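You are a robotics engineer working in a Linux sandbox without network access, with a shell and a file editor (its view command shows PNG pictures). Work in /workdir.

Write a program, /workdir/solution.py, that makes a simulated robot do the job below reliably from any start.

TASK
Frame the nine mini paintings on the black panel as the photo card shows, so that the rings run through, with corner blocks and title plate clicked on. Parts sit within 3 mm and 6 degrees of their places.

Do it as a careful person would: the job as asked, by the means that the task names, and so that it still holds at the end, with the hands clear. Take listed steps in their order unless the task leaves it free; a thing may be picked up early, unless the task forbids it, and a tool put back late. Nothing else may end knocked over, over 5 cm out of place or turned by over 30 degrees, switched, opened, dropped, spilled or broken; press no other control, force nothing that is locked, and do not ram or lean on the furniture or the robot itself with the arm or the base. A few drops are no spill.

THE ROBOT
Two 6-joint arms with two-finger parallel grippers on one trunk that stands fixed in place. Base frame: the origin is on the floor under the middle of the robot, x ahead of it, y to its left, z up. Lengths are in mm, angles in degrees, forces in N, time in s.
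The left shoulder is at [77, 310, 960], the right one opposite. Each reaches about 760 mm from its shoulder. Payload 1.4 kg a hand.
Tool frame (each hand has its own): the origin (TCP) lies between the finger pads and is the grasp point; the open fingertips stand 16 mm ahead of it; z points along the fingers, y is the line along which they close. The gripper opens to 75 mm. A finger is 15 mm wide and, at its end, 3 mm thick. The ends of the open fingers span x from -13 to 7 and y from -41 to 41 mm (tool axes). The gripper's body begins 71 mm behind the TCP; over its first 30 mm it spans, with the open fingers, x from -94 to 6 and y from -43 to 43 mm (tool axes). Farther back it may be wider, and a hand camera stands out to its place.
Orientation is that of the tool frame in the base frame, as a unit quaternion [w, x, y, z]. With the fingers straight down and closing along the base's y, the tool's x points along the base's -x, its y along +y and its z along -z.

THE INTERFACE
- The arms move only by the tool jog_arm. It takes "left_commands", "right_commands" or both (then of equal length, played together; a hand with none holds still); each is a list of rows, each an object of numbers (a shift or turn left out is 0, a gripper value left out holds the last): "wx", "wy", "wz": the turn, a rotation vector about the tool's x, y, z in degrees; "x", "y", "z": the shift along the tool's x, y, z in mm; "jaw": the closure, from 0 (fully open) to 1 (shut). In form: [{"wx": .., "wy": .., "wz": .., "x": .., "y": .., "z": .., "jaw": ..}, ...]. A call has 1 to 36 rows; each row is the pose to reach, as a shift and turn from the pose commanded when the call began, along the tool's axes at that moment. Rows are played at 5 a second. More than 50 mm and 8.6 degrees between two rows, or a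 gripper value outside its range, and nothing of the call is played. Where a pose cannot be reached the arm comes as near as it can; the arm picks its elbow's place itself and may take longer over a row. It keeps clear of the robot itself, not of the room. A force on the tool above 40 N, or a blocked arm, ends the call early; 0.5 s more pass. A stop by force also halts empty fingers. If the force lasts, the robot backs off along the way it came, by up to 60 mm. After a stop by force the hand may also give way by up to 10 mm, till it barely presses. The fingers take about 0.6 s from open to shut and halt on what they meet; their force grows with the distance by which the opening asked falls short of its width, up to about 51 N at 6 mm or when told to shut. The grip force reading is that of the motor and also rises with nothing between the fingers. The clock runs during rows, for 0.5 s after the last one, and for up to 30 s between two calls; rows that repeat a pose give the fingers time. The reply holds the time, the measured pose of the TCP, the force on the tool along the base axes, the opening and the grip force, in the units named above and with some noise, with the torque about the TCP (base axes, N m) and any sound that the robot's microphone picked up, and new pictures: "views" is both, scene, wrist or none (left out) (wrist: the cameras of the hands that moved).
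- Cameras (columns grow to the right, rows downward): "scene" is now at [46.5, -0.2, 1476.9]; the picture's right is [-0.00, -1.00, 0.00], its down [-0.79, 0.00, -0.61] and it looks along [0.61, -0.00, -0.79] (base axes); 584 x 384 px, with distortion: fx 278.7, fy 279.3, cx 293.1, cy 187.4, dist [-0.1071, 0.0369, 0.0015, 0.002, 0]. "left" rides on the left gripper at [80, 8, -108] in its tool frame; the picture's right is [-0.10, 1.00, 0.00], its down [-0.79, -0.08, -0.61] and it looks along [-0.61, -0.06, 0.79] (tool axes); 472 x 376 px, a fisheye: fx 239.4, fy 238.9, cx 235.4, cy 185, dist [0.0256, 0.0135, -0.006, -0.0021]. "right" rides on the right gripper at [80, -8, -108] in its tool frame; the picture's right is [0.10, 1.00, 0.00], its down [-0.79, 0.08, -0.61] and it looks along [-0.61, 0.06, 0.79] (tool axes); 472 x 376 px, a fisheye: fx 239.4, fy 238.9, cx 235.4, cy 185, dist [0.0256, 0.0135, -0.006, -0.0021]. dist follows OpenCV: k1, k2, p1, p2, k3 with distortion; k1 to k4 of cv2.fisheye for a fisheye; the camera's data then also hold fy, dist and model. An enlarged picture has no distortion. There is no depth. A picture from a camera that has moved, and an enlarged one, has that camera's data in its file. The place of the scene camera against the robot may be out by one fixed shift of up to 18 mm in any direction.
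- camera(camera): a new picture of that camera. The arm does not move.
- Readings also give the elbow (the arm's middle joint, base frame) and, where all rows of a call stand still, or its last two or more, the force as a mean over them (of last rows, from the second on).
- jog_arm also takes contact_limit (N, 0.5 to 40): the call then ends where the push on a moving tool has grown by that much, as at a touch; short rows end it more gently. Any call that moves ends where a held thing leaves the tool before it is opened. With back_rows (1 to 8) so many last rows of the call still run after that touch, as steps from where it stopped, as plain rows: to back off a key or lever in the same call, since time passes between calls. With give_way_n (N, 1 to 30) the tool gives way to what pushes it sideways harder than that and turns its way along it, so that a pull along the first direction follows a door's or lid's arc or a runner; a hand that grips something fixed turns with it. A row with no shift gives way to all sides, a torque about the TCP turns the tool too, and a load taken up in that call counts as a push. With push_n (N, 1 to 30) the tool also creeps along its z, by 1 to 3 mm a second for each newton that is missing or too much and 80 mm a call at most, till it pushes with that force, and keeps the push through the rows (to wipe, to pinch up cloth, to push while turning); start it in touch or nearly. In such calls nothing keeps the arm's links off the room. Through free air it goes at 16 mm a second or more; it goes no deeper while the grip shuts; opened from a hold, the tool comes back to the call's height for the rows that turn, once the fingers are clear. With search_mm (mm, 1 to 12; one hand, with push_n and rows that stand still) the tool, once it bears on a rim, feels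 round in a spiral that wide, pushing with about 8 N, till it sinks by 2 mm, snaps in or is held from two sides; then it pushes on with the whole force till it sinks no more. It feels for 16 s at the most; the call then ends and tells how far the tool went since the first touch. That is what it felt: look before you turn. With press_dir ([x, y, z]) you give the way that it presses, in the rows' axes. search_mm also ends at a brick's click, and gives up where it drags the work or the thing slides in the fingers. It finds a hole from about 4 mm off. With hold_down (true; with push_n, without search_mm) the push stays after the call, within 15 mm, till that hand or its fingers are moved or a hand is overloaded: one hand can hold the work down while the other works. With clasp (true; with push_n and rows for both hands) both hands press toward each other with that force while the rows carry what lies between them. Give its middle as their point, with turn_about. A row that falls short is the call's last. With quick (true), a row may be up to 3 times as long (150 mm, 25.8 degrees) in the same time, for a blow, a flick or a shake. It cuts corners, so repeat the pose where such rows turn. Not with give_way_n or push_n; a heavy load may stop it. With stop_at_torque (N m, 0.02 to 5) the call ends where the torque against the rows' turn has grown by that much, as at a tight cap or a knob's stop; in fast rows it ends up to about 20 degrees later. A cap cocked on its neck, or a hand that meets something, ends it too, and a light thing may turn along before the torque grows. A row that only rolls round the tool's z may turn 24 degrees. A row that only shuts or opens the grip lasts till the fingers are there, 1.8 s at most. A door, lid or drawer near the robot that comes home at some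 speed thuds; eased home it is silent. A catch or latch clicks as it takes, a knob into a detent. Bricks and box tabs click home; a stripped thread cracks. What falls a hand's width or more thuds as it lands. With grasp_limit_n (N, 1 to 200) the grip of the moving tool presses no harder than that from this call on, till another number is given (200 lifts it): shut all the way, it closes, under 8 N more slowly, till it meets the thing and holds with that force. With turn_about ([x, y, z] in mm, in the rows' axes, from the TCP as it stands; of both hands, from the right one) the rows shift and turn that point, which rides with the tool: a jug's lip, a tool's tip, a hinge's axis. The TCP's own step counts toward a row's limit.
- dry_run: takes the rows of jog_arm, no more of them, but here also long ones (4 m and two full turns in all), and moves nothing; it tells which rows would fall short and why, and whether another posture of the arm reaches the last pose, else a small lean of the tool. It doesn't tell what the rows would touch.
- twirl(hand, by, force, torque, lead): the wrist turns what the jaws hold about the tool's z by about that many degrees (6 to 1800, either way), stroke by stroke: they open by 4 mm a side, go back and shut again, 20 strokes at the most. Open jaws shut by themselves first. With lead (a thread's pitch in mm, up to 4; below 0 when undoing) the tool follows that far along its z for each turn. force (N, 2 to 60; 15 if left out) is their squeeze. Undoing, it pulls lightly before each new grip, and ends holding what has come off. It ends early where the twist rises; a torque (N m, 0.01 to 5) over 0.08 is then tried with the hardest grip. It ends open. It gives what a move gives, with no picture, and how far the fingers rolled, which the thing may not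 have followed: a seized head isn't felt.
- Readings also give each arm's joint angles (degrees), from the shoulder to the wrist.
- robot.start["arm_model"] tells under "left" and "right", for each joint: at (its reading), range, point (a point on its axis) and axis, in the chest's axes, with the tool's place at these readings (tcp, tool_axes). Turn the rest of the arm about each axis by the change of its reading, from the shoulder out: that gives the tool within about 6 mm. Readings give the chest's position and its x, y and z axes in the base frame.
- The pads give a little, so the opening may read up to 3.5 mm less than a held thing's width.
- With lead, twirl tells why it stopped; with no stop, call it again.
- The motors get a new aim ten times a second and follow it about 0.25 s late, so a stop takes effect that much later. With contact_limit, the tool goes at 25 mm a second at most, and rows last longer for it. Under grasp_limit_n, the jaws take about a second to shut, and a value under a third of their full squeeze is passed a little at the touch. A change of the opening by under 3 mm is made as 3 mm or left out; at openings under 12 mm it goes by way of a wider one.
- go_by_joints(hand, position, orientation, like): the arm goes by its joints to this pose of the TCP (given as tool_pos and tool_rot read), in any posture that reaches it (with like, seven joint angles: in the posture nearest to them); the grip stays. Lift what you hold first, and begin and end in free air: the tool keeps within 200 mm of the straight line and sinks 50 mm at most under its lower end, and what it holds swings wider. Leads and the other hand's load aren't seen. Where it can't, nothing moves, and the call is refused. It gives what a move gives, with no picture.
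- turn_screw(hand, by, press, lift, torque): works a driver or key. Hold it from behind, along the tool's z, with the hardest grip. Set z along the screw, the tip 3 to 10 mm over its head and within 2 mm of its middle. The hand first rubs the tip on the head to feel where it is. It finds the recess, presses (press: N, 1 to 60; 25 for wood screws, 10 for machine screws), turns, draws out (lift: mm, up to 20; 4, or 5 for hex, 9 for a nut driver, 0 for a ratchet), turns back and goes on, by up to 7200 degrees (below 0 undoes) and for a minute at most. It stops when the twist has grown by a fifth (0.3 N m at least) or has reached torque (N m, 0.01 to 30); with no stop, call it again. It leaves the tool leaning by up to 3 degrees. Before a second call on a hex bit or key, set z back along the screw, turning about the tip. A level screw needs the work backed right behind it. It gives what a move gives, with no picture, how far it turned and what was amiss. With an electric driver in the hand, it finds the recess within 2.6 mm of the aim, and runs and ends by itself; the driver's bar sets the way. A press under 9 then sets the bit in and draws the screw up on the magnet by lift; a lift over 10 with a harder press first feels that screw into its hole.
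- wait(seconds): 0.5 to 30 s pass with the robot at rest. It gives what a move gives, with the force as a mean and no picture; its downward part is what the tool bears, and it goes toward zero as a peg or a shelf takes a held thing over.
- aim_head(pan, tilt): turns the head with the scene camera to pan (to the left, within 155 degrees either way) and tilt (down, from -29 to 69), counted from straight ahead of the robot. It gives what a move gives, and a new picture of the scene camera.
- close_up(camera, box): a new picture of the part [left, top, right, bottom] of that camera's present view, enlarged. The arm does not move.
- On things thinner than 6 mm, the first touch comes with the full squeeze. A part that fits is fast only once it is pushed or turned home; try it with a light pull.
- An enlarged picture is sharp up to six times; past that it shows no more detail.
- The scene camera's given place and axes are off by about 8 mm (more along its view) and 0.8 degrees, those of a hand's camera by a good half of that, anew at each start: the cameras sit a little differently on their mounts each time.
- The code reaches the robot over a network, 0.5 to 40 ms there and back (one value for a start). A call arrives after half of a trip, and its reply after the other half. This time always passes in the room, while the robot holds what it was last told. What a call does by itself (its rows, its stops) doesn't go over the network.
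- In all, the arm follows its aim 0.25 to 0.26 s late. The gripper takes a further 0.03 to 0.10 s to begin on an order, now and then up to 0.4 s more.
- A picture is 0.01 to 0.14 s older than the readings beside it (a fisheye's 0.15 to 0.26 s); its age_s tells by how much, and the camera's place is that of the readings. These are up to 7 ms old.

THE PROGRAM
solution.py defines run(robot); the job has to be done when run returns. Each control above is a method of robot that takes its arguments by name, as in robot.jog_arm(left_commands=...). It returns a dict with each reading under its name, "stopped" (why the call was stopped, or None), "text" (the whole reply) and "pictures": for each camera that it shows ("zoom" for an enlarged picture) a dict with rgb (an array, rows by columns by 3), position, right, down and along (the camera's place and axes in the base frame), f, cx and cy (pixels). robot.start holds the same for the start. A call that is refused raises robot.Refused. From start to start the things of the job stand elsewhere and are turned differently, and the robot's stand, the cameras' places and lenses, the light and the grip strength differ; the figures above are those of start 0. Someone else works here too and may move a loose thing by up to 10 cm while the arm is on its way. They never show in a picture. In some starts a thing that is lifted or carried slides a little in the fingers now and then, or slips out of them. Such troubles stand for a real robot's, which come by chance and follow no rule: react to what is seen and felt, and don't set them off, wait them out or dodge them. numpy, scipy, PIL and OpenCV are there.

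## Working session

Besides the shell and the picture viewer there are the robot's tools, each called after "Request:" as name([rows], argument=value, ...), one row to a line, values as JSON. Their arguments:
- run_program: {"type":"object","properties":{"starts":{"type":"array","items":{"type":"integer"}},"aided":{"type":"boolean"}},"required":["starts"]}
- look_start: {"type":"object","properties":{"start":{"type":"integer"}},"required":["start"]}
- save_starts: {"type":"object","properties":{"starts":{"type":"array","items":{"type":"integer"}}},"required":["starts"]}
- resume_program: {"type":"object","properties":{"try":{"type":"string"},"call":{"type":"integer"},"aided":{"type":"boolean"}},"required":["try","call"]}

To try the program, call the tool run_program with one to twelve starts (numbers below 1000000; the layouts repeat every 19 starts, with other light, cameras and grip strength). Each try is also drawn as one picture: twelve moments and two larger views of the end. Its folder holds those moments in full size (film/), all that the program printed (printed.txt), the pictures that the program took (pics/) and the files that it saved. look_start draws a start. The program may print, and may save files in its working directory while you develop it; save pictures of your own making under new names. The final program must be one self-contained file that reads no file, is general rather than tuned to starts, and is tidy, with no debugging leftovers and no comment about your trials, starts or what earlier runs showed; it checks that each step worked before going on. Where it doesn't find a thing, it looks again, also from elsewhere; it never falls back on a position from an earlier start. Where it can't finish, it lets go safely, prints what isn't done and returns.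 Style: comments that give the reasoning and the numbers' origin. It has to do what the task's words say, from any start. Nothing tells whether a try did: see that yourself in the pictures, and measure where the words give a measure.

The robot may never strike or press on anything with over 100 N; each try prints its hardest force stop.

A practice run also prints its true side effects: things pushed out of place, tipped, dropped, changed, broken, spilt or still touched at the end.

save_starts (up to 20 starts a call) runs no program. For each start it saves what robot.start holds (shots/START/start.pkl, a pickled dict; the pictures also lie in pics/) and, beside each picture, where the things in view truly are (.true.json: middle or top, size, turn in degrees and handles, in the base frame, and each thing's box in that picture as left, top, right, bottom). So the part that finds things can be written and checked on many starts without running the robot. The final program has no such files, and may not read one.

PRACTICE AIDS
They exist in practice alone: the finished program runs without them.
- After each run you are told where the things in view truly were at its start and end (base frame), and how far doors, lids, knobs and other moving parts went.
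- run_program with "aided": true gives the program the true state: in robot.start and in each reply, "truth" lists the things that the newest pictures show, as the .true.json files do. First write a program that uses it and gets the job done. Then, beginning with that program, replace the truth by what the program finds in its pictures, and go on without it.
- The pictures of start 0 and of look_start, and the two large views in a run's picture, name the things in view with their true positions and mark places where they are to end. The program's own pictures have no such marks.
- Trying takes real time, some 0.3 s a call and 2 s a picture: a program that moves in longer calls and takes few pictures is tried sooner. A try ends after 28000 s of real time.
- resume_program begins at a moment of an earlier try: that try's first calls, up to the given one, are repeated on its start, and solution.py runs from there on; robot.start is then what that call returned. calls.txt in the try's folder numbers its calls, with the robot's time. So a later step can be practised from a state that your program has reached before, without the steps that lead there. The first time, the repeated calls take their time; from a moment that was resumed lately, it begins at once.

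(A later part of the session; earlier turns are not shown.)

Request:
run_program(starts=[104,107,112,119])

```text
start 104: the program ran to its end; ended at 1109 s after 885 calls; force stops 0; side effects: none; picture: runs/041_start104/film.png
truly, at the start (base frame, mm): backing panel middle [563.0, -168.0, 754.0], turned -87.0 degrees; mini painting middle [684.0, 359.0, 748.0], turned -54.0 degrees; mini painting middle [332.0, 70.0, 754.0], turned -5.0 degrees; mini painting middle [573.0, 132.0, 757.0], turned -152.0 degrees; mini painting middle [384.0, 336.0, 748.0], turned -47.0 degrees; mini painting middle [517.0, 8.0, 754.0], turned 175.0 degrees; mini painting middle [354.0, 216.0, 757.0], turned 114.0 degrees; mini painting middle [350.0, -174.0, 748.0], turned -120.0 degrees; mini painting middle [490.0, 273.0, 757.0], turned -67.0 degrees; mini painting middle [485.0, 175.0, 757.0], turned -130.0 degrees; frame rail middle [330.0, -516.0, 762.0], turned -92.0 degrees; frame rail middle [726.0, -566.0, 753.0], turned -84.0 degrees; frame rail middle [523.0, -450.0, 762.0], turned -3.0 degrees; frame rail middle [520.0, -500.0, 762.0], turned -3.0 degrees; corner block middle [543.0, -356.0, 766.0], turned -109.0 degrees; corner block middle [373.0, -364.0, 766.0], turned -87.0 degrees
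truly, at the end (base frame, mm): backing panel middle [542.0, -164.0, 754.0], turned -87.0 degrees; mini painting middle [619.0, -97.0, 768.0], turned -87.0 degrees; mini painting middle [621.0, -161.0, 768.0], turned -87.0 degrees; mini painting middle [624.0, -225.0, 768.0], turned -87.0 degrees; mini painting middle [554.0, -99.0, 768.0], turned -87.0 degrees; mini painting middle [557.0, -164.0, 768.0], turned -87.0 degrees; mini painting middle [560.0, -228.0, 768.0], turned -87.0 degrees; mini painting middle [490.0, -103.0, 768.0], turned -87.0 degrees; mini painting middle [494.0, -166.0, 768.0], turned -87.0 degrees; mini painting middle [496.0, -231.0, 768.0], turned -87.0 degrees; frame rail middle [446.0, -169.0, 765.0], turned -87.0 degrees; frame rail middle [668.0, -159.0, 765.0], turned -87.0 degrees; frame rail middle [552.0, -53.0, 765.0], turned 3.0 degrees; frame rail middle [563.0, -275.0, 765.0], turned 2.0 degrees; corner block middle [452.0, -280.0, 770.0], turned 1.0 degrees; corner block middle [442.0, -58.0, 770.0], turned 1.0 degrees
Looking again: the panel does not slide
Done: all parts are in place.

start 107: the program ran to its end; ended at 1004 s after 793 calls; force stops 0; side effects: none; picture: runs/041_start107/film.png
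truly, at the start (base frame, mm): backing panel middle [508.0, 44.0, 754.0], turned -84.0 degrees; mini painting middle [548.0, 535.0, 748.0], turned 82.0 degrees; mini painting middle [464.0, 246.0, 757.0], turned 13.0 degrees; mini painting middle [658.0, 441.0, 754.0], turned 31.0 degrees; mini painting middle [762.0, 281.0, 748.0], turned 155.0 degrees; mini painting middle [372.0, 495.0, 754.0], turned 30.0 degrees; mini painting middle [488.0, 420.0, 757.0], turned 101.0 degrees; mini painting middle [584.0, 306.0, 757.0], turned 120.0 degrees; mini painting middle [333.0, 344.0, 757.0], turned 119.0 degrees; mini painting middle [499.0, 335.0, 757.0], turned -115.0 degrees; frame rail middle [533.0, -160.0, 762.0], turned 0.0 degrees; frame rail middle [533.0, -210.0, 762.0], turned 0.0 degrees; frame rail middle [533.0, -260.0, 762.0], turned 0.0 degrees; frame rail middle [533.0, -310.0, 762.0], turned 0.0 degrees; corner block middle [318.0, -357.0, 757.0], turned -79.0 degrees; corner block middle [454.0, -472.0, 757.0], turned -57.0 degrees
truly, at the end (base frame, mm): backing panel middle [488.0, 45.0, 754.0], turned -83.0 degrees; mini painting middle [559.0, 118.0, 768.0], turned -83.0 degrees; mini painting middle [567.0, 55.0, 768.0], turned -83.0 degrees; mini painting middle [574.0, -9.0, 768.0], turned -83.0 degrees; mini painting middle [496.0, 110.0, 768.0], turned -83.0 degrees; mini painting middle [503.0, 47.0, 768.0], turned -83.0 degrees; mini painting middle [511.0, -16.0, 768.0], turned -83.0 degrees; mini painting middle [432.0, 103.0, 768.0], turned -83.0 degrees; mini painting middle [440.0, 39.0, 768.0], turned -83.0 degrees; mini painting middle [447.0, -24.0, 768.0], turned -83.0 degrees; frame rail middle [614.0, 60.0, 765.0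], turned -83.0 degrees; frame rail middle [490.0, 157.0, 765.0], turned 7.0 degrees; frame rail middle [517.0, -63.0, 765.0], turned 7.0 degrees; frame rail middle [393.0, 34.0, 765.0], turned 97.0 degrees; corner block middle [627.0, -50.0, 770.0], turned 7.0 degrees; corner block middle [407.0, -77.0, 770.0], turned 97.0 degrees
Looking again: stopped in row 5 (right hand): the held thing left the tool; the commanded pose is now the measured one
Done: all parts are in place.

start 112: the program ran to its end; ended at 1334 s after 1080 calls; force stops 2, the hardest at 43 N; side effects: none; picture: runs/041_start112/film.png
truly, at the start (base frame, mm): backing panel middle [568.0, 140.0, 754.0], turned -90.0 degrees; mini painting middle [331.0, 439.0, 755.0], turned 147.0 degrees; mini painting middle [689.0, 546.0, 748.0], turned -5.0 degrees; mini painting middle [345.0, 592.0, 754.0], turned 83.0 degrees; mini painting middle [446.0, 618.0, 748.0], turned -20.0 degrees; mini painting middle [599.0, 322.0, 757.0], turned -110.0 degrees; mini painting middle [585.0, 624.0, 748.0], turned -9.0 degrees; mini painting middle [449.0, 334.0, 757.0], turned 47.0 degrees; mini painting middle [752.0, 339.0, 748.0], turned -38.0 degrees; mini painting middle [512.0, 447.0, 757.0], turned 93.0 degrees; frame rail middle [419.0, -27.0, 762.0], turned 171.0 degrees; frame rail middle [522.0, -88.0, 762.0], turned -3.0 degrees; frame rail middle [520.0, -138.0, 762.0], turned -3.0 degrees; frame rail middle [518.0, -188.0, 762.0], turned -3.0 degrees; corner block middle [396.0, -346.0, 757.0], turned 73.0 degrees; corner block middle [679.0, -33.0, 755.0], turned 174.0 degrees
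truly, at the end (base frame, mm): backing panel middle [415.0, 174.0, 753.0], turned -91.0 degrees; mini painting middle [495.0, 236.0, 768.0], turned -91.0 degrees; mini painting middle [494.0, 173.0, 768.0], turned -91.0 degrees; mini painting middle [494.0, 109.0, 768.0], turned -91.0 degrees; mini painting middle [432.0, 238.0, 767.0], turned -91.0 degrees; mini painting middle [431.0, 173.0, 767.0], turned -91.0 degrees; mini painting middle [430.0, 110.0, 767.0], turned -91.0 degrees; mini painting middle [368.0, 239.0, 767.0], turned -91.0 degrees; mini painting middle [366.0, 175.0, 767.0], turned -91.0 degrees; mini painting middle [366.0, 110.0, 767.0], turned -90.0 degrees; frame rail middle [320.0, 175.0, 763.0], turned 89.0 degrees; frame rail middle [432.0, 284.0, 764.0], turned -1.0 degrees; frame rail middle [542.0, 172.0, 765.0], turned -91.0 degrees; frame rail middle [429.0, 63.0, 764.0], turned -1.0 degrees; corner block middle [318.0, 64.0, 768.0], turned 179.0 degrees; corner block middle [540.0, 61.0, 770.0], turned 90.0 degrees
Looking again: the corner block is not where it was
Looking again: the panel is not where it was
Looking again: stopped in row 7 (left hand): the arm was blocked; the commanded pose is now the measured one
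Looking again: stopped in row 9 (left hand): the arm was blocked; the commanded pose is now the measured one
Looking again: stopped in row 3 (left hand): the force on the tool passed its limit at 42 N (the readings are from after the stop); the commanded pose is now the measured one
Looking again: the panel does not slide
Looking again: stopped in row 9 (left hand): the arm was blocked; the commanded pose is now the measured one
Looking again: stopped in row 4 (left hand): the force on the tool passed its limit at 43 N (the readings are from after the stop); the commanded pose is now the measured one
Not done: the panel is not back in its place

start 119: the program ran to its end; ended at 956 s after 797 calls; force stops 0; side effects: none; picture: runs/041_start119/film.png
truly, at the start (base frame, mm): backing panel middle [516.0, 15.0, 754.0], turned -89.0 degrees; mini painting middle [351.0, 238.0, 757.0], turned -89.0 degrees; mini painting middle [362.0, 381.0, 757.0], turned 122.0 degrees; mini painting middle [297.0, 129.0, 748.0], turned -55.0 degrees; mini painting middle [594.0, 501.0, 748.0], turned 25.0 degrees; mini painting middle [378.0, 508.0, 748.0], turned -102.0 degrees; mini painting middle [568.0, 302.0, 757.0], turned 12.0 degrees; mini painting middle [275.0, 330.0, 753.0], turned 178.0 degrees; mini painting middle [315.0, -59.0, 748.0], turned -120.0 degrees; mini painting middle [443.0, 300.0, 757.0], turned 92.0 degrees; frame rail middle [346.0, -166.0, 762.0], turned 7.0 degrees; frame rail middle [480.0, -228.0, 762.0], turned 2.0 degrees; frame rail middle [481.0, -278.0, 762.0], turned 2.0 degrees; frame rail middle [483.0, -328.0, 762.0], turned 2.0 degrees; corner block middle [398.0, -395.0, 766.0], turned 74.0 degrees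; corner block middle [672.0, -470.0, 757.0], turned -143.0 degrees
truly, at the end (base frame, mm): backing panel middle [500.0, 16.0, 754.0], turned -89.0 degrees; mini painting middle [578.0, 82.0, 768.0], turned -89.0 degrees; mini painting middle [580.0, 18.0, 768.0], turned -89.0 degrees; mini painting middle [581.0, -46.0, 768.0], turned -89.0 degrees; mini painting middle [514.0, 80.0, 768.0], turned -89.0 degrees; mini painting middle [516.0, 16.0, 768.0], turned -89.0 degrees; mini painting middle [517.0, -48.0, 768.0], turned -89.0 degrees; mini painting middle [450.0, 79.0, 768.0], turned -89.0 degrees; mini painting middle [453.0, 15.0, 768.0], turned -89.0 degrees; mini painting middle [453.0, -50.0, 768.0], turned -89.0 degrees; frame rail middle [513.0, 128.0, 765.0], turned 1.0 degrees; frame rail middle [405.0, 13.0, 765.0], turned 91.0 degrees; frame rail middle [627.0, 19.0, 765.0], turned 91.0 degrees; frame rail middle [518.0, -95.0, 765.0], turned 1.0 degrees; corner block middle [408.0, -97.0, 770.0], turned -178.0 degrees; corner block middle [625.0, 130.0, 770.0], turned 1.0 degrees
Done: all parts are in place.
```

```bash
cd /workdir && ls runs | tail -5 && cat runs/041_start112/printed.txt && ls runs/041_start112 && ls runs/041_start112/film runs/041_start112/pics | head -40
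```

```text
040_start103
041_start104
041_start107
041_start112
041_start119
Looking again: the corner block is not where it was
Looking again: the panel is not where it was
Looking again: stopped in row 7 (left hand): the arm was blocked; the commanded pose is now the measured one
Looking again: stopped in row 9 (left hand): the arm was blocked; the commanded pose is now the measured one
Looking again: stopped in row 3 (left hand): the force on the tool passed its limit at 42 N (the readings are from after the stop); the commanded pose is now the measured one
Looking again: the panel does not slide
Looking again: stopped in row 9 (left hand): the arm was blocked; the commanded pose is now the measured one
Looking again: stopped in row 4 (left hand): the force on the tool passed its limit at 43 N (the readings are from after the stop); the commanded pose is now the measured one
Not done: the panel is not back in its place
calls.txt
film
film.png
pics
printed.txt
solution.py
runs/041_start112/film:
00_0s.png
01_50s.png
02_88s.png
03_142s.png
04_200s.png
05_315s.png
06_438s.png
07_635s.png
08_744s.png
09_921s.png
10_1083s.png
11_1334s.png

runs/041_start112/pics:
000_left.json
000_left.png
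000_right.json
000_right.png
000_scene.json
000_scene.png
004_scene.json
004_scene.png
005_zoom.json
005_zoom.png
006_zoom.json
006_zoom.png
007_zoom.json
007_zoom.png
008_zoom.json
008_zoom.png
009_zoom.json
009_zoom.png
010_zoom.json
010_zoom.png
011_scene.json
011_scene.png
012_zoom.json
012_zoom.png
016_zoom.json
```

View /workdir/runs/041_start112/film.png

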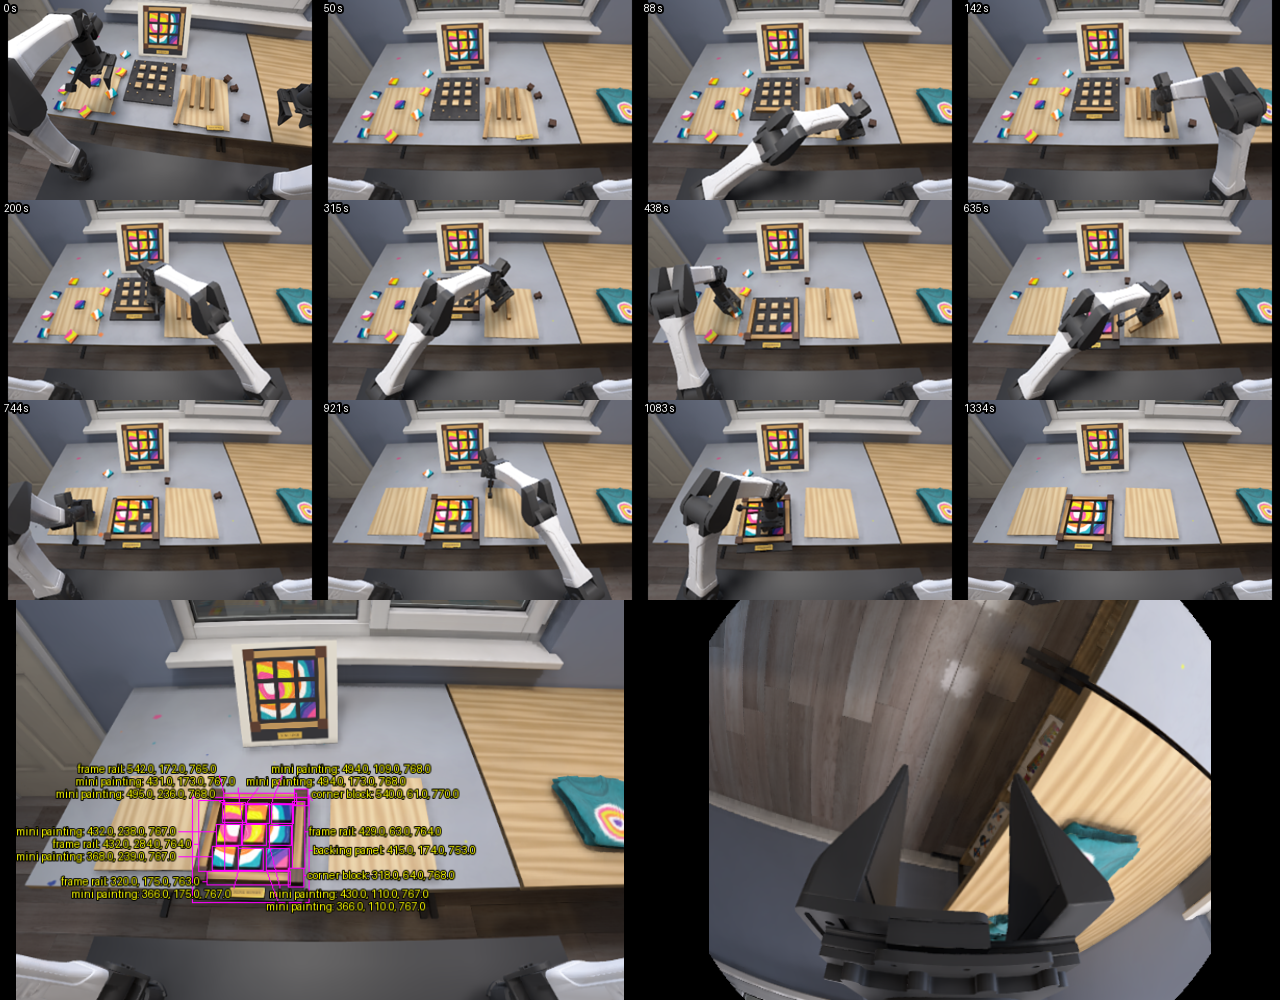

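```bash
cd /workdir && cat src/70_job.py
```

```text
# ----------------------------------------------------------------------------
# The job.
# ----------------------------------------------------------------------------

class Job:
    MOST_STEPS = 75         # the 18 parts take up to 30; the rest is for what goes wrong
    MOST_SECONDS = 3000     # three times as long as the job takes
    MOST_SLIDES = 6
    MOST_SEARCHES = 5
    MOST_NUDGES = 16        # a part takes one or two
    # Where the hands look for what the head does not see: mm from the table's edge and from the robot's middle.
    SEARCHED = [(depth, side * width) for side in (1, -1)
                for depth, width in ((130, 450), (400, 450), (400, 150), (130, 150))]

    def __init__(self, robot):
        self.robot, self.head = robot, Head(robot)
        self.hands = [Hand(robot, name) for name in ('left', 'right')]
        self.arms = [hand.arm for hand in self.hands]
        self.bench, self.active = None, self.hands[0]
        self.stale = False      # things may have moved since the head last looked
        self.returning = False  # the panel is to go back to where it lay
        self.slides = self.searches = self.nudges = 0
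        self.lost = 0           # how many parts the last search has left missing

    def hand_of(self, arm):
        """That arm's hand, with the other out of its way."""
        self.park(arm)
        self.active = self.hands[self.arms.index(arm)]
        return self.active

    def park(self, but=None):
        for hand in self.hands:
            if hand.arm is not but and not hand.parked:
                self.active = hand
                hand.park()

    def put_away(self, hand):
        """Sets down what a hand still holds: it is not to be carried off the table."""
        hand.check_load()
        part = hand.arm.load
        if part:
            step = Planner(self.bench, self.arms, self.station()[1]).staged(part)
            self.hand_of(hand.arm).set_down(*((step.goal, step.rest) if step.arm else (part.pose, part.pose)))

    def look_over(self, least):
        self.put_away(self.active)
        self.park()
        self.bench.review(self.head.survey(self.bench.level), least)
        self.stale, self.lost = False, min(self.lost, self.bench.missing())

    def search(self):
        """Glare or the card can hide a part from the head, but hardly from the hands' cameras as well."""
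        bench = self.bench
        self.searches += 1
        for depth, y in self.SEARCHED:
            if bench.missing():
                target = transform(bench.edge, (depth, y - bench.edge[1, 3], 0))
                for part in bench.find_parts(self.hand_of(self.arms[y < 0]).survey(target)):
                    part.unseen = True
        self.lost = bench.missing()

    def carry_out(self, step):
        hand, part = self.hand_of(step.arm), step.part
        if step.push:
            self.stale, self.nudges = True, self.nudges + 1
            hand.nudge(part, step.grasp, step.rest, *step.push)
        elif hand.pick(part, step.grasp):
            if step.seat is None:
                hand.set_down(step.goal, step.rest)
                self.stale = apart(step.goal, step.rest)[1] > 1  # where it has tipped to is not sure
            else:
                hand.seat(step.seat, step.goal)

    def revisit(self, part):
        """Takes a hand to a seated part that is in doubt."""
        ways = Planner(self.bench, self.arms).seating(part.kind, part.seat)
        costs, _, frame = min(ways, key=lambda way: way[0].min())
        part.home = costs.min() == np.inf
        if not part.home:
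            arm, index = np.unravel_index(costs.argmin(), costs.shape)
            hand, grasp = self.hand_of(self.arms[arm]), GRASPS[part.kind][index]
            hand.travel(hand.above(self.bench.panel @ frame @ grasp.frame, 14, grasp.width + 15), grasp.width + 15)
            hand.confirm(part)

    def slide_panel(self, station):
        """By the pad nearest to a line through the panel's middle, so that it does not swing."""
        bench, terrain = self.bench, self.bench.terrain()
        way, best = unit((station - bench.panel)[:3, 3]), (np.inf,)
        self.slides, self.stale = self.slides + 1, True
        grasps = [Grasp(turn(z=yaw) @ pinch(-3, 4, -6.5, lean), 41.4, lean)
                  for yaw in range(0, 360, 90) for lean in LEANS]
        for pad, seat in enumerate(PAINTING.seats):  # a painting on a pad leaves the fingers no room
            lever = transform(bench.panel, seat[:3, 3] + (0, 16, 0)) - bench.panel[:3, 3]
            costs = (grasp_costs(self.arms, terrain, bench.panel @ seat, grasps)
                     + [strain(arm, station @ seat @ np.array([grasp.frame for grasp in grasps])) for arm in self.arms]
                     + abs(np.cross(lever, way)[2]) / 15 - (lever @ way) / 100)
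            arm, index = np.unravel_index(costs.argmin(), costs.shape)
            best = min(best, (costs.min(), self.arms[arm], pad, grasps[index]), key=lambda item: item[0])
        if best[0] < np.inf:
            _, arm, pad, grasp = best
            if bench.origin is None:
                bench.origin, bench.handle = bench.panel, pad
            self.hand_of(arm).slide_panel(station, PAINTING.seats[pad], grasp)

    def station(self):
        """Where the panel has yet to go, and the room that it sweeps on the way there."""
        place = self.bench.own_place() if self.returning else self.bench.work_place()
        return (None, None) if place is None or self.slides >= self.MOST_SLIDES else (place, self.bench.sweep(place))

    def advance(self):
        """Does the next thing that needs doing. Tells whether there was one."""
        bench = self.bench
        for hand in self.hands:
            if not hand.ready:
                self.hand_of(hand.arm).get_bearings()
                return True
        if bench.missing() > self.lost and self.searches < self.MOST_SEARCHES:
            self.search()
            return True
        station, sweep = self.station()
        planner = Planner(bench, self.arms, sweep)

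        def seats_on_the_way(part):  # the pads stay bare till the panel has been slid by one of them
            return [] if sweep and part.kind is PAINTING else bench.open_seats(part)

        def nudging(parts):
            return planner.next_nudge(parts) if self.nudges < self.MOST_NUDGES else None

        def clearing(parts):
            return planner.next_step(parts, seats_on_the_way, aside=True) or nudging(parts)

        step = clearing(bench.strays())
        for part in bench.parts:
            if not step and part.seat is not None and not part.home:
                self.revisit(part)
                return True
        if sweep and not step:
            # Once the panel is drawn in, its near rim is by the table's edge, where a part that
            # slips would fall to the floor. So that rim is filled first.
            step = planner.next_step(bench.loose(), bench.near_seats, limit=3 * REGRIP)
            in_the_way = [part for part in bench.loose() if not bench.on_panel(part)
                          and sweep.distance(transform(part.pose, part.kind.skin)).min() < 2]
            if not step and not in_the_way:
                self.slide_panel(station)
                return True
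            step = step or clearing(in_the_way)
        wanted = [part for part in bench.loose() if bench.open_seats(part)]
        step = step or planner.next_step(wanted, bench.open_seats) or nudging(wanted)
        if step:
            self.carry_out(step)
        return bool(step)

    def undone(self):
        notes = []
        for kind in KINDS:
            home = [part for part in self.bench.parts if part.kind is kind and part.home]
            if len(home) < len(kind.seats):
                notes.append(f'{len(kind.seats) - len(home)} x {kind.name} not in place')
            notes += [f'no click heard from a {part}' for part in home if kind.clicks and not part.clicked]
            notes += [f'the {part} is fast the wrong way round' for part in home
                      if kind.same == 360 and apart(part.pose, self.bench.panel @ kind.seats[part.seat])[1] > 90]
        return notes + ['the panel is not back in its place'] * (self.bench.displacement() > 50)

    def work(self):
        """Works till a fresh look from the head shows nothing more to do."""
        idle, long_shots, self.slides = 0, 3, 0
        for _ in range(self.MOST_STEPS):
            if self.active.arm.reply['clock'] > self.MOST_SECONDS:
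                break
            try:
                if idle == 2 and long_shots:  # all else is done, so a faint fit is worth a look and a new search
                    long_shots, self.lost = long_shots - 1, 0
                    self.look_over(Bench.POSSIBLE)
                elif self.stale or idle:
                    self.look_over(Bench.LIKELY)
                idle = 0 if self.advance() else idle + 1
            except (Trouble, self.robot.Refused) as trouble:
                print(f'Looking again: {trouble}')
                self.active.arm.note_failure()
                self.stale, idle = True, 0
            if idle > 2 or (idle > 1 and not self.bench.missing()):
                break

    def assemble(self):
        """The panel is drawn within reach, filled but for one pad, and pushed back by that pad."""
        bench = self.bench
        self.work()
        if bench.handle is not None:
            bench.handle, self.returning = None, len(bench.loose()) + bench.missing() == 1
            self.work()
        if self.returning and bench.loose():  # it is better out of its place than unfinished
            self.returning = False
            self.work()

    def clear_hands(self):
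        """Puts back what is still held, and parks."""
        for hand in self.hands:
            try:
                self.put_away(hand)
            except (Trouble, self.robot.Refused):
                hand.release()
            with contextlib.suppress(Trouble, self.robot.Refused):
                hand.park()

    def run(self):
        self.clear_hands()
        self.bench = self.head.first_look()
        if self.bench is None:
            print('Not done: the panel or the photo card is nowhere to be seen.')
            return
        for hand in self.hands:
            hand.bench = self.bench
        try:
            self.assemble()
        finally:
            self.clear_hands()
        print('Not done: ' + '; '.join(self.undone()) if self.undone() else 'Done: all parts are in place.')


def run(robot):
    Job(robot).run()
```

```bash
cd /workdir && cat src/00_doc.py src/15_models.py src/45_bench.py
```

```text
"""Frames nine mini paintings on the black panel, as the photo card shows.

The head's camera finds the panel, the card and the 18 loose parts by fitting
their edges, and the card tells each painting's place and turn. The panel is drawn
within reach by one of its pads. A planner then picks hand and grip for each part,
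with a stop on the table where one grip cannot both take and seat it. The hand's
camera guides each pick and each seating and checks the result; corner blocks and
title plate are pressed till they click. At last the panel is pushed back and its
last pad is filled. Whenever a step fails, the table is looked over and the work
is planned anew.
"""
# ----------------------------------------------------------------------------
# The kit's dimensions, measured on close-ups. A part's origin is the middle of
# its underside; the panel's is on its face under the middle pad, with x to the
# right and y to the top of the picture as the card shows it.
# ----------------------------------------------------------------------------

PANEL_THICKNESS = 11.6
BOARD_THICKNESS = 9.0
PITCH = 64.0            # between the pads
PLINTH_TOP = 7.5        # a painting rests here
BOSS_TOP = 16.4
FRAME_LINE = 111.0      # from the middle to the rails and corner blocks
RAIL_PEGS = 60.0
PEG_TOP = 11.6
PLATE_LINE = -145.0
PLATE_PEGS = 25.0
PLATE_PEG_TOP = 7.0
POCKET, POCKET_DEPTH = 33.6, 11.0   # in the back of a painting
CELLS = [(column, row) for row in (1, 0, -1) for column in (-1, 0, 1)]


def peg(centre, diameter, top):
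    return Solid([circle(diameter, 0, centre), circle(diameter, top - 1.2, centre),
                  circle(diameter - 2.4, top, centre)], creases=0)


def panel_shape():
    solids = [block(256, 288, -PANEL_THICKNESS, 0, (0, -16), rounding=0.8)]
    for cell in CELLS:
        centre = np.array(cell) * PITCH
        solids.append(block(41.4, 41.4, 0, PLINTH_TOP, centre))
        solids.append(Solid([rectangle(32.8, 32.8, PLINTH_TOP, centre), rectangle(32.8, 32.8, 14, centre),
                             rectangle(29, 29, BOSS_TOP, centre)], creases=0.3))
    for a, b in itertools.product((-1, 1), repeat=2):
        for x, y in ((FRAME_LINE, FRAME_LINE), (RAIL_PEGS, FRAME_LINE), (FRAME_LINE, RAIL_PEGS)):
            solids.append(peg((a * x, b * y), 7.5, PEG_TOP))
    solids += [peg((a * PLATE_PEGS, PLATE_LINE), 5.5, PLATE_PEG_TOP) for a in (-1, 1)]
    return Shape(*solids)


PANEL = panel_shape()
BOARD = Shape(block(260, 300, 0, BOARD_THICKNESS))


class Kind:
    """A kind of part.

    `same` is the turn about its upright axis after which it fits its seat again;
    `entry` how high the boss or peg stands over that seat. `lyings` are the other
    ways in which it can lie, `tumbles` those that it only takes in a fall; `drops`
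    are the ways to let go of it and how it then lies. All are turns about its x.
    """

    def __init__(self, name, shape, seats, same, entry, squeeze, clicks=False, lyings=(), tumbles=(), drops=()):
        self.name, self.shape, self.seats, self.same = name, shape, seats, same
        self.entry, self.squeeze, self.clicks = entry, squeeze, clicks
        self.size = np.ptp(shape.corners, axis=0)
        self.middle = np.array([0, 0, self.size[2] / 2])
        self.flip = turn_about((0, 180, 0), self.middle)
        self.skin = shape.skin(4.0)
        self.lyings = [turn(x=angle) for angle in (0, *lyings)]
        self.tumbles = [turn(x=angle) for angle in tumbles]
        self.drops = [(turn(x=held), turn(x=rest)) for held, rest in ((0, 0), *drops)]


# A painting falls on its back from a lean of under atan(50 / 16) = 72 degrees.
PAINTING = Kind('painting',
                Shape(block(POCKET, POCKET, 0, 0.1, creases=0), block(50, 50, 0, 16, rounding=1.5, creases=0.4)),
                [shift(PITCH * column, PITCH * row, PLINTH_TOP) for column, row in CELLS],
                same=360, entry=BOSS_TOP - PLINTH_TOP, squeeze=25,
                tumbles=[55, 90, 180], drops=[(30, 0), (55, 0), (90, 90), (180, 180)])
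# A rail, 20 wide and 26 high, falls back on its foot from a lean of under atan(20 / 26) = 38 degrees.
RAIL = Kind('rail', Shape(block(195, 20, 0, 26, rounding=0.8), lengthwise=0.3),
            [turn(z=90 * k) @ shift(y=FRAME_LINE) for k in range(4)],
            same=180, entry=PEG_TOP, squeeze=40, lyings=[90], drops=[(29, 0), (90, 90), (130, 90)])
# On its side a corner block rests on the edges of its cap and of its stem, 8 degrees off level.
CORNER = Kind('corner block', Shape(block(26, 26, 0, 27, seams=(1,)),
                                    block(34, 34, 26.5, 35, rounding=2.0, creases=0.2), plain=True),
              [turn(z=90 * k) @ shift(FRAME_LINE, FRAME_LINE) for k in range(4)],
              same=90, entry=PEG_TOP, squeeze=30, clicks=True, lyings=[82, 180], drops=[(82, 82)])
# The title plate is a slab of brass on a dark base. Its label and its gleams make edges 2 mm
# inside its outline, so only that outline counts. The outermost 0.3 mm of its round rim look dark.
PLATE = Kind('title plate',
             Shape(block(80, 22, 0, 7.5, weight=0), block(79.4, 21.4, 7.5, 11.8, rounding=0.4, creases=0),
                   lengthwise=0.6, yellow=True),
             [shift(y=PLATE_LINE)], same=360, entry=PLATE_PEG_TOP, squeeze=30, clicks=True)
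KINDS = (PAINTING, PLATE, CORNER, RAIL)

HOLES = Shape(*(Solid([circle(9, z, (x, 0)) for z in (-0.1, 0.1)], creases=0) for x in (-RAIL_PEGS, RAIL_PEGS)))
# The points of a part that have to meet the pegs or the boss.
ENTRIES = {PAINTING: rectangle(33, 33, 0), RAIL: np.outer((-RAIL_PEGS, RAIL_PEGS), X_AXIS),
           CORNER: rectangle(20, 20, 0), PLATE: np.outer((-PLATE_PEGS, PLATE_PEGS), X_AXIS)}


class Part:
    """One part, and what is known of it."""

    def __init__(self, kind, frame, cell=None):
        self.kind, self.shape, self.pose = kind, kind.shape, frame
        self.cell = cell        # a painting's place on the card
        self.grip = None        # the arm and the grasp, while it is held
        self.seat = None        # the seat that it is on
        self.home = False       # a hand's camera has seen it sit right there
        self.clicked = False
        self.presses = 0        # how often it has been pressed for a click
        self.looks = 0          # how often a hand has looked at it on its seat
        self.unseen = False     # only a hand's camera has been able to find it

    def middle(self):
        return transform(self.pose, self.kind.middle)

    def is_upright(self):
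        return self.pose[2, 2] > 0.8

    def __str__(self):
        return self.kind.name if self.cell is None else f'{self.kind.name} {self.cell + 1}'


# ----------------------------------------------------------------------------
# The gripper in its tool frame, from its data sheet and from pictures of it.
# ----------------------------------------------------------------------------

FULL_OPENING = 75.0
FINGER_TIP = 16.0
FINGER_FRONT = 5.5      # the fingers' straight edge, which faces the camera
# Sections of a finger: z, its back edge in x, its thickness.
FINGER = [(-66, -100, 34), (-44, -54, 21), (-28, -37, 14.1), (-12.2, -28, 7.5), (FINGER_TIP, -7.5, 2.9)]


def slab(x0, x1, y0, y1, z):
    return rectangle(x1 - x0, abs(y1 - y0), z, ((x0 + x1) / 2, (y0 + y1) / 2))


def finger_solids(opening):
    solids = []
    for side in (-1, 1):
        rings = [slab(back, FINGER_FRONT, side * opening / 2, side * (opening / 2 + thick), z)
                 for z, back, thick in FINGER]
        solids += [Solid(rings[0:2], weight=0), Solid(rings[1:3], weight=0),
                   Solid(rings[2:4], creases=0, seams=(0, 1)), Solid(rings[3:5], creases=0, seams=(0,))]
    return solids


def gripper_shape(opening):
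    """The fingers and the carriage behind them: what a hand's camera sees of it."""
    return Shape(*finger_solids(opening), block(114, max(opening + 76, 100), -104, -66, (-45, 0), weight=0))


def gripper_points(opening):
    """Points on the gripper, its camera and the wrist, dense at the fingertips."""
    heights, backs, thicks = np.array(FINGER).T
    points = []
    for z in (16, 12, 8, 3, -3, -10, -18, -28, -40, -53, -66):
        back, thick = np.interp(z, heights, backs), np.interp(z, heights, thicks) + 1
        for x in np.linspace(back, FINGER_FRONT + 1, 4 if z > 0 else 6):
            points += [(x, side * (opening / 2 + y), z) for side in (-1, 1) for y in (0, thick)]
    half = max(opening / 2 + 38, 46)
    points += itertools.product(np.linspace(-102, 10, 6), np.linspace(-half, half, 7), (-68, -100))
    for z, radius in ((-135, 32), (-170, 34), (-205, 45), (-245, 45)):
        points += list(circle(2 * radius, z, (-44.5, 0), 8))
    # The camera is a 28 mm cube behind its lens, leaning by 38 degrees, on a stalk.
    cube = np.array(list(itertools.product((-14, 0, 14), (-22, 0, 22), (-14, 14))))
    points += list(transform(shift(90, 0, -122) @ turn(y=-38), cube))
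    points += [(x, 0, -122) for x in (10, 35, 60)]
    return np.array(points, float)


# ----------------------------------------------------------------------------
# The table and what is on it, as the head's camera shows them.
# ----------------------------------------------------------------------------

def stitched(tiles):
    """One picture from enlarged parts of the same view."""
    f = float(np.median([tile['f'] for tile in tiles]))
    spans = [(np.array([(0, 0), tile['rgb'].shape[1::-1]]) - (tile['cx'], tile['cy'])) / tile['f'] for tile in tiles]
    low, high = np.min(spans, axis=0)[0], np.max(spans, axis=0)[1]
    flat = np.dstack(np.meshgrid(*(np.arange(a, b, 1 / f) for a, b in zip(low, high))))
    image, depth = np.zeros((*flat.shape[:2], 3), np.uint8), np.full(flat.shape[:2], -np.inf)
    for tile in tiles:
        pixels = np.float32(flat * tile['f'] + (tile['cx'], tile['cy']))
        inner = np.minimum(pixels, np.array(tile['rgb'].shape[1::-1]) - 1 - pixels).min(axis=2)
        part = cv2.remap(tile['rgb'], pixels, None, cv2.INTER_CUBIC, borderMode=cv2.BORDER_REPLICATE)
        image[inner > depth], depth = part[inner > depth], np.maximum(depth, inner)
    return dict(tiles[0], rgb=image, f=f, fy=f, cx=-low[0] * f, cy=-low[1] * f)


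def table_grid(level, step):
    """Level points over all that the arms can reach."""
    x, y = np.meshgrid(np.arange(120, 920, step), np.arange(-860, 860, step), indexing='ij')
    return np.dstack([x, y, np.full(x.shape, level)]).astype(float)


def patches(view, evidence, level, size, margin=0.0):
    """Level rectangles that hold more of the evidence than the bands beside them: (middle, yaw), best first."""
    step = float(np.clip(min(size) / 10, 2.5, 5))
    grid = table_grid(level, step)
    pixels = view.project(grid)
    top = sample(cv2.GaussianBlur(np.float32(evidence), (0, 0), 0.4 * step), pixels)[..., 0]
    rows, columns = (2 * round(side / step / 2) + 1 for side in size)
    down, across = (round((side / 2 + margin) / step + 2) for side in size)
    span = math.ceil(math.hypot(*top.shape))
    best, yaws = np.zeros(top.shape, np.float32), np.zeros(top.shape)
    for yaw in np.arange(0, 90 if size[0] == size[1] else 180, 3 if max(size) > 150 else 10):
        warp = cv2.getRotationMatrix2D((top.shape[1] / 2, top.shape[0] / 2), -float(yaw), 1)
        warp[:, 2] += (span - np.array(top.shape[::-1])) / 2
        turned = cv2.warpAffine(top, warp, (span, span))
        ends, sides = cv2.blur(turned, (columns, 3)), cv2.blur(turned, (3, rows))
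        beside = (np.maximum(np.roll(ends, down, 0), np.roll(ends, -down, 0)) * size[1]
                  + np.maximum(np.roll(sides, across, 1), np.roll(sides, -across, 1)) * size[0]) / sum(size)
        response = cv2.warpAffine(cv2.blur(turned, (columns, rows)) - 0.8 * beside, warp, top.shape[::-1],
                                  flags=cv2.WARP_INVERSE_MAP | cv2.INTER_LINEAR)
        yaws[response > best], best = yaw, np.maximum(best, response)
    best[~view.inside(pixels)] = 0
    while best.max() > 0.04:
        peak = np.unravel_index(best.argmax(), best.shape)
        yield grid[peak], yaws[peak]
        local = (grid - grid[peak]) @ rotation((0, 0, yaws[peak]))
        best[(np.abs(local[..., :2]) < np.array(size) / 2 + min(size) / 3).all(axis=2)] = 0


def pad_patterns(view, level, count):
    """Where three by three light squares lie at the pitch of the panel's pads: (middle, yaw)."""
    step = 4
    grid, ticks = table_grid(level, step), np.arange(-120, 121, step)
    top = np.log(sample(cv2.GaussianBlur(view.image.max(axis=2), (0, 0), 1.5), view.project(grid))[..., 0] + 10)
    top, yaws, responses = np.pad(top, len(ticks) // 2, 'edge'), np.arange(0, 90, 3), []
    for yaw in yaws:
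        local = np.dstack(np.meshgrid(ticks, ticks, indexing='ij')) @ rotation((0, 0, yaw))[:2, :2]
        pads = (np.abs((local + PITCH / 2) % PITCH - PITCH / 2) < 20).all(axis=2)
        field = (np.abs(local) < 1.5 * PITCH).all(axis=2)
        responses.append(cv2.matchTemplate(top, np.float32(field * (pads - pads[field].mean())), cv2.TM_CCORR))
    best, found = np.max(responses, axis=0), []
    for _ in range(count):
        peak = np.unravel_index(best.argmax(), best.shape)
        found.append((grid[peak], yaws[np.argmax([response[peak] for response in responses])]))
        best[np.linalg.norm(grid - grid[peak], axis=2) < PITCH / 2] = 0
    return found


class Survey:
    """A view of the table, with each pixel's evidence for each kind of thing.

    The limits lie between the tints of the materials: redness and yellowness are
    about 0.2 and 0.4 for the boards, 0.3 and 0.55 for the rails, 0.3 and 0.2 for
    the corner blocks, and 0.2 and 0.85 for the brass.
    """

    def __init__(self, view, places):
        # The table's grey is at most of the places; the rest is warmer or darker.
        self.view, smooth, pixels = view, cv2.GaussianBlur(view.image, (0, 0), 0.8), view.project(places)
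        colours = sample(smooth, pixels[view.inside(pixels)])
        red, yellow, light = tints(colours, 100)
        plain = (red + yellow <= np.median(red + yellow)) & (light >= np.percentile(light, 30))
        red, yellow, light = tints(smooth, np.median(colours[plain], axis=0))
        dark = ramp(light, -0.3, -0.6)
        paint = np.max([ramp(-red, 0.06, 0.2), ramp(-yellow, 0.06, 0.2), ramp(red, 0.5, 0.65) * (1 - dark),
                        ramp(yellow - 3 * red, 0.3, 0.6), ramp(red - 2 * yellow, 0.2, 0.35) * (1 - dark)], axis=0)
        self.wood = ramp(red + yellow, 0.15, 0.4) * (1 - dark)
        self.bare = (1 - ramp(red + yellow, 0.15, 0.4)) * ramp(light, -0.9, -0.6)
        self.glare = ramp(light, 0.03, 0.12) * ramp(smooth.min(axis=2), 170, 210)
        self.evidence = {
            PAINTING: np.maximum(paint, self.glare),
            PLATE: ramp(yellow - red, 0.28, 0.52) * ramp(red, -0.1, 0) * (1 - dark),
            CORNER: dark * ramp(red, 0.08, 0.18) * ramp(yellow - red, 0.2, 0.1),
            RAIL: ramp(red + yellow, 0.1, 1.1) * ramp(yellow - red, -0.05, 0.1) * (1 - paint)}
< truncated lines 277-449 >
...50)]

    def on_panel(self, part):
        return PANEL.solids[0].distance(transform(inverse(self.panel), part.middle()[None]) * (1, 1, 0))[0] < 1

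    def lying(self):
        return [part for part in self.parts if not part.grip]

    def loose(self):
        return [part for part in self.lying() if part.seat is None]

    def strays(self):
        return [part for part in self.loose() if self.on_panel(part)]

    def open_seats(self, part):
        """The seats that a part may take now. A corner block's cap covers the ends of two rails."""
        def taken(kind):
            return {other.seat for other in self.parts if other.kind is kind}

        def covered(seat):
            points = transform(self.panel @ part.kind.seats[seat], part.kind.skin)
            return any(other.shape.distance(transform(inverse(other.pose), points)).min() < 12
                       for other in self.strays() if other is not part)

        seats = {part.cell} - {self.handle} if part.kind is PAINTING else range(len(part.kind.seats))
        return [seat for seat in seats if seat not in taken(part.kind) and not covered(seat)
                and (part.kind is not CORNER or {seat, (seat - 1) % 4} <= taken(RAIL))]

    def near_seats(self, part):
        """The open seats on the robot's half of the panel's rim."""
        return [seat for seat in self.open_seats(part) if part.kind is not PAINTING
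                and (self.panel[:3, :3] @ part.kind.seats[seat][:3, 3]) @ self.edge[:3, 0] < 50]

    def claim_seat(self, part):
        """Takes a part that is found on a seat as seated. A hand has yet to look at it."""
        for seat, yaw in itertools.product(self.open_seats(part), range(0, 360, part.kind.same)):
            frame = self.panel @ part.kind.seats[seat] @ turn(z=yaw)
            distance, angle = apart(frame, part.pose)
            if distance < 4 and angle < 6:
                part.seat, part.pose = seat, frame

    def fasten(self, part):
        """Takes a part that does not come off the panel as home on the seat under it, the way round that it is."""
        frames = [(seat, self.panel @ frame @ turn(z=yaw)) for seat, frame in enumerate(part.kind.seats)
                  for yaw in range(0, 360, min(part.kind.same, 180))]
        seat, frame = min(frames, key=lambda item: sum(apart(item[1], part.pose)))
        if apart(frame, part.pose)[0] < part.kind.entry + 5:
            part.seat, part.pose, part.home, part.clicked = seat, frame, True, True

    def assembly(self, *left_out):
        """The panel with what sits on it. The parts have some play, so their edges count less."""
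        solids = [solid.moved(part.kind.seats[part.seat], 0.4) for part in self.parts
                  if part.seat is not None and part not in left_out for solid in part.shape.solids]
        return Shape(*PANEL.solids, *solids)

    def move_panel(self, frame):
        for part in self.lying():
            if self.on_panel(part):
                part.pose = frame @ inverse(self.panel) @ part.pose
        self.panel = frame

    def work_place(self):
        """Where the panel is to be drawn to for the work; None if it is there.

        The hands reach all seats upright once the middle pad is 410 mm ahead of the
        robot. For that its rim may jut over the table's edge.
        """
        corners = transform(self.panel, PANEL.solids[0].hull()[:4])
        inward, sideways, _ = self.edge[:3, :3].T
        pull = min(self.from_edge(corners).min() + self.OVERHANG, self.panel[0, 3] - 410)
        ground = Terrain([(BOARD, frame) for frame in self.boards], self.level)
        rim = transform(self.panel, Shape(PANEL.solids[0]).skin(10))
        while pull > 20:
            for aside in sorted(range(-40, 41, 5), key=abs):
                move = aside * sideways - pull * inward
                if ground.at(rim + move, 8).max() < self.level + 1:
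                    return shift(*move) @ self.panel
            pull -= 10
        return None

    def displacement(self):
        return 0.0 if self.origin is None else apart(self.panel, self.origin)[0]

    def own_place(self):
        """Where the panel is to be pushed back to; None if it is there. Of the 50 mm allowed, 15 ease the reach."""
        return blend(self.origin, self.panel, 15 / self.displacement()) if self.displacement() > 38 else None

    def sweep(self, place):
        """The room that the panel takes on its way to a place."""
        corners = transform(np.array([self.panel, place]), PANEL.solids[0].hull()[:4]).reshape(-1, 3)
        outline = cv2.convexHull(np.float32(corners[:, :2]))[:, 0]
        rings = [np.column_stack([outline, np.full(len(outline), self.level + z)]) for z in (0, 40)]
        return Shape(Solid(rings, rounding=5))

    @staticmethod
    def lyings_near(survey, ground, kind, lyings, middle, yaw):
        """Poses of a part in a patch, for each of these ways of lying."""
        eye, frames = survey.view.camera[:3, 3], []
        for lying in lyings:
            if kind is RAIL:
                yaws = yaw + np.array([-1.5, 0, 1.5])
            elif kind is PLATE:
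                yaws = yaw + np.arange(-10, 11, 5)
            else:
                yaws = np.arange(0, 90 if abs(lying[2, 2]) > 0.9 else 360, 10)
            for extra in yaws:
                frame = turn(z=extra) @ lying @ shift(*-kind.middle)
                height = ground.at(middle) - transform(frame, kind.skin)[:, 2].min()
                place = eye + (middle - eye) * (height - eye[2]) / (middle[2] - eye[2])
                frames.append(shift(*place) @ frame)
        return frames

    def fit_part(self, survey, ground, kind, lyings, patch):
        """The best fit of a part in a patch: its score and its pose."""
        reach = {RAIL: (36, 14), PAINTING: (30, 30)}.get(kind, (10, 10))
        fits, tried, others = [], [], self.things()
        for frame in survey.search(kind.shape, self.lyings_near(survey, ground, kind, lyings, *patch), reach, 6):
            sight = unit(transform(frame, kind.middle) - survey.view.camera[:3, 3])
            for margin in (-4, 3, 10):  # on a board's edge, a few mm decide whether it tilts
                guess = ground.rest(kind, frame, margin)
                rise = (transform(guess, kind.middle) - transform(frame, kind.middle))[2]
                guess = shift(*sight[:2] * rise / sight[2]) @ guess
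                if any(d < 1.5 and a < 2 for d, a in (apart(guess, other) for other in tried)):
                    continue
                tried.append(guess)
                tilt = 0.4 if apart(guess, frame)[1] < 0.5 else 3.0
                fit = refine(kind.shape, guess, survey.view, [5, 5, tilt, tilt, tilt, 8], others,
                             reaches=(5, 3, 3), pivot=transform(guess, kind.middle))
                fits.append((self.score(survey, kind, fit), fit.pose))
        return max(fits, key=lambda item: item[0], default=(0, None))

    def score(self, survey, kind, fit):
        """How sure it is that a part is there, from 0 to 1.

        Its edges tell the most, as strong light pales its colour and glare can hide its picture.
        Each time that a hand has looked there in vain takes some of the score away.
        """
        view, middle = survey.view, transform(fit.pose, kind.middle)
        whole = view.inside(view.project(transform(fit.pose, kind.skin))).mean()
        looks = ramp(survey.share(kind, fit.pose), 0, 0.25)
        if kind is PAINTING and shows_underside(view, fit.pose):
            looks = ramp(pocket_likeness(view, fit.pose), 0.1, 0.65)
        elif kind is PAINTING:
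            looks *= 0.75 + 0.25 * ramp(self.card.likeness(view, fit.pose).max(), 0.4, 0.8)
        misses = sum(other is kind and length(place - middle) < 20 for other, place in self.misses)
        return fit.support * looks * ramp(whole, 0.5, 0.9) * 0.85 ** misses

    def missing(self, kinds=KINDS):
        return sum(len(kind.seats) for kind in kinds) - sum(part.kind in kinds for part in self.parts)

    def find_parts(self, survey, least=LIKELY, doubted=()):
        """Adds missing parts to the list, and gives them. `doubted` holds the fits of those just struck off it."""
        known, free = len(self.parts), self.on_table(survey)
        # Each kind is looked for twice, as a part stands out better once its neighbours are known.
        for kind in (kind for kind in 2 * KINDS if self.missing([kind])):
            survey.view.explain(self.things())
            for part in self.lying():
                free &= ~survey.view.outline(part.shape, part.pose)
            size, margin = {RAIL: ((195, 24), 6), CORNER: ((38, 38), 8), PLATE: ((80, 22), 2)}.get(kind, ((54, 54), 2))
            level, ground = self.level + 5 + kind.middle[2], self.terrain()
            wanted, evidence = self.missing([kind]), survey.evidence[kind] * free
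            places = list(self.best_patches(wanted + 6, survey.view, evidence, level, size, margin))
            found = [self.fit_part(survey, ground, kind, kind.lyings, place) for place in places]
            found += [(score, frame) for other, score, frame in doubted if other is kind]
            if known and sum(score > self.SURE for score, _ in found) < wanted:
                found += [self.fit_part(survey, ground, kind, [way], place) for way in kind.tumbles for place in places]
            for score, frame in sorted(found, key=lambda item: -item[0]):
                middle = transform(frame, kind.middle)
                if (score > self.POSSIBLE and self.missing([kind]) and self.is_vacant(middle)
                        and (score > least or self.seen_twice(kind, middle, survey.view.camera[:3, 3]))):
                    self.parts.append(Part(kind, frame))
                    self.span = [min(self.span[0], middle[1]), max(self.span[1], middle[1])]
        survey.view.explain([])
        self.name_paintings(survey)
        for part in sorted(self.parts[known:], key=lambda part: part.kind is CORNER):  # a block needs its rails
            self.identify(survey.view, part)
            self.claim_seat(part)
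        return self.parts[known:]

    def seen_twice(self, kind, middle, eye):
        """Notes a faint fit, and tells whether it was also seen from elsewhere, as chance edges are not."""
        self.hints.append((kind, middle, eye))
        return any(other is kind and length(place - middle) < 8 and length(origin - eye) > 100
                   for other, place, origin in self.hints)

    def is_vacant(self, point):
        return all(part.shape.distance(transform(inverse(part.pose), point[None]))[0] > 6 for part in self.lying())

    def review(self, survey, least):
        """Follows the panel, keeps the parts that are still where they were, and looks for the others."""
        assembly, doubted = self.assembly(), []
        frames = survey.search(assembly, [self.panel @ turn(z=yaw) for yaw in (-4, -2, 0, 2, 4)], (16, 16), 2)
        fits = [refine(assembly, frame, survey.view, [10, 10, 0.5, 0.1, 0.1, 3]) for frame in frames]
        fit = max(fits, key=lambda fit: fit.support, default=Fit(None))
        if fit.support < 0.55:
            fit = find_panel(survey, assembly, self.panel[2, 3], 0)
        if fit.support > 0.45:
            self.move_panel(shift(*fit.pose[:2, 3], self.panel[2, 3]) @ turn(z=heading(fit.pose[:3, 0])))
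        for part in self.lying():
            fit = refine(part.shape, part.pose, survey.view, [4, 4, 0.5, 0.5, 0.5, 5], self.things(part), (5, 3, 3))
            score = self.score(survey, part.kind, fit)
            if part.seat is not None:
                part.home &= part.clicked or part.looks > 2 or (score > 0.35 and self.seems_home(survey, part, fit))
                continue
            if score > self.SURE:
                part.pose = fit.pose
            elif not part.unseen:  # one that has shifted along its length still fits somewhat, so it is sought anew
                self.parts.remove(part)
                doubted.append((part.kind, score + 0.05, fit.pose))
        self.find_parts(survey, least, doubted)

    def seems_home(self, survey, part, fit):
        """Whether a seated part looks right from the head, to which a raised part seems shifted."""
        if part.kind is PAINTING:
            likeness = self.card.likeness(survey.view, part.pose)
            if likeness[part.cell, 0] < likeness.max() - 0.03:
                return False
        distance, angle = apart(fit.pose, part.pose)
        return distance < 2.5 and angle < 4

    def name_paintings(self, survey):
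        """Gives each new painting its cell of the card, and turns its frame the way the card has it."""
        new = [part for part in self.parts if part.kind is PAINTING and part.cell is None]
        cells = sorted(set(range(len(CELLS))) - {part.cell for part in self.parts})
        if new:
            likeness = np.array([self.card.likeness(survey.view, part.pose)[cells] for part in new])
            for index, choice in zip(*linear_sum_assignment(likeness.max(axis=2), maximize=True)):
                new[index].cell = cells[choice]
                if new[index].is_upright():  # the grasps for any other need its y to point upward
                    new[index].pose = new[index].pose @ turn(z=90 * likeness[index, choice].argmax())

    def identify(self, view, part):
        """Turns a part's pose to suit its picture, title or holes. Tells whether it was right before."""
        before = part.pose
        likeness = self.card.likeness(view, before) if part.kind is PAINTING else np.zeros(1)
        if likeness.max() > 0.7:
            if part.is_upright() and likeness.max() > likeness[part.cell, 0] + 0.06:
                cell, quarters = map(int, np.unravel_index(likeness.argmax(), likeness.shape))
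                for other in self.parts:
                    if other.cell == cell and other is not part:  # the two were taken for each other
                        other.cell, other.seat, other.home = part.cell, None, False
                part.cell, part.pose = cell, before @ turn(z=90 * quarters)
        elif part.kind is PLATE:
            if self.card.title_match(view, before @ turn(z=180)) > self.card.title_match(view, before) + 0.1:
                part.pose = before @ turn(z=180)
        elif part.kind is not CORNER:
            if self.holes_show(view, part, before @ part.kind.flip) > self.holes_show(view, part, before):
                part.pose = before @ part.kind.flip
        return part.pose is before

    def holes_show(self, view, part, frame):
        """Above zero if a part's holes or pocket are seen where this pose has them, below if not; else zero."""
        if not shows_underside(view, frame):
            return 0.0
        if part.kind is PAINTING:
            return pocket_likeness(view, frame) - 0.35
        fit = refine(HOLES, frame, view, [2, 2, 2, 0.5, 0.5, 0.5], self.things(part), reaches=(5, 3))
        return fit.support - 0.4 if fit.count else 0.0
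```

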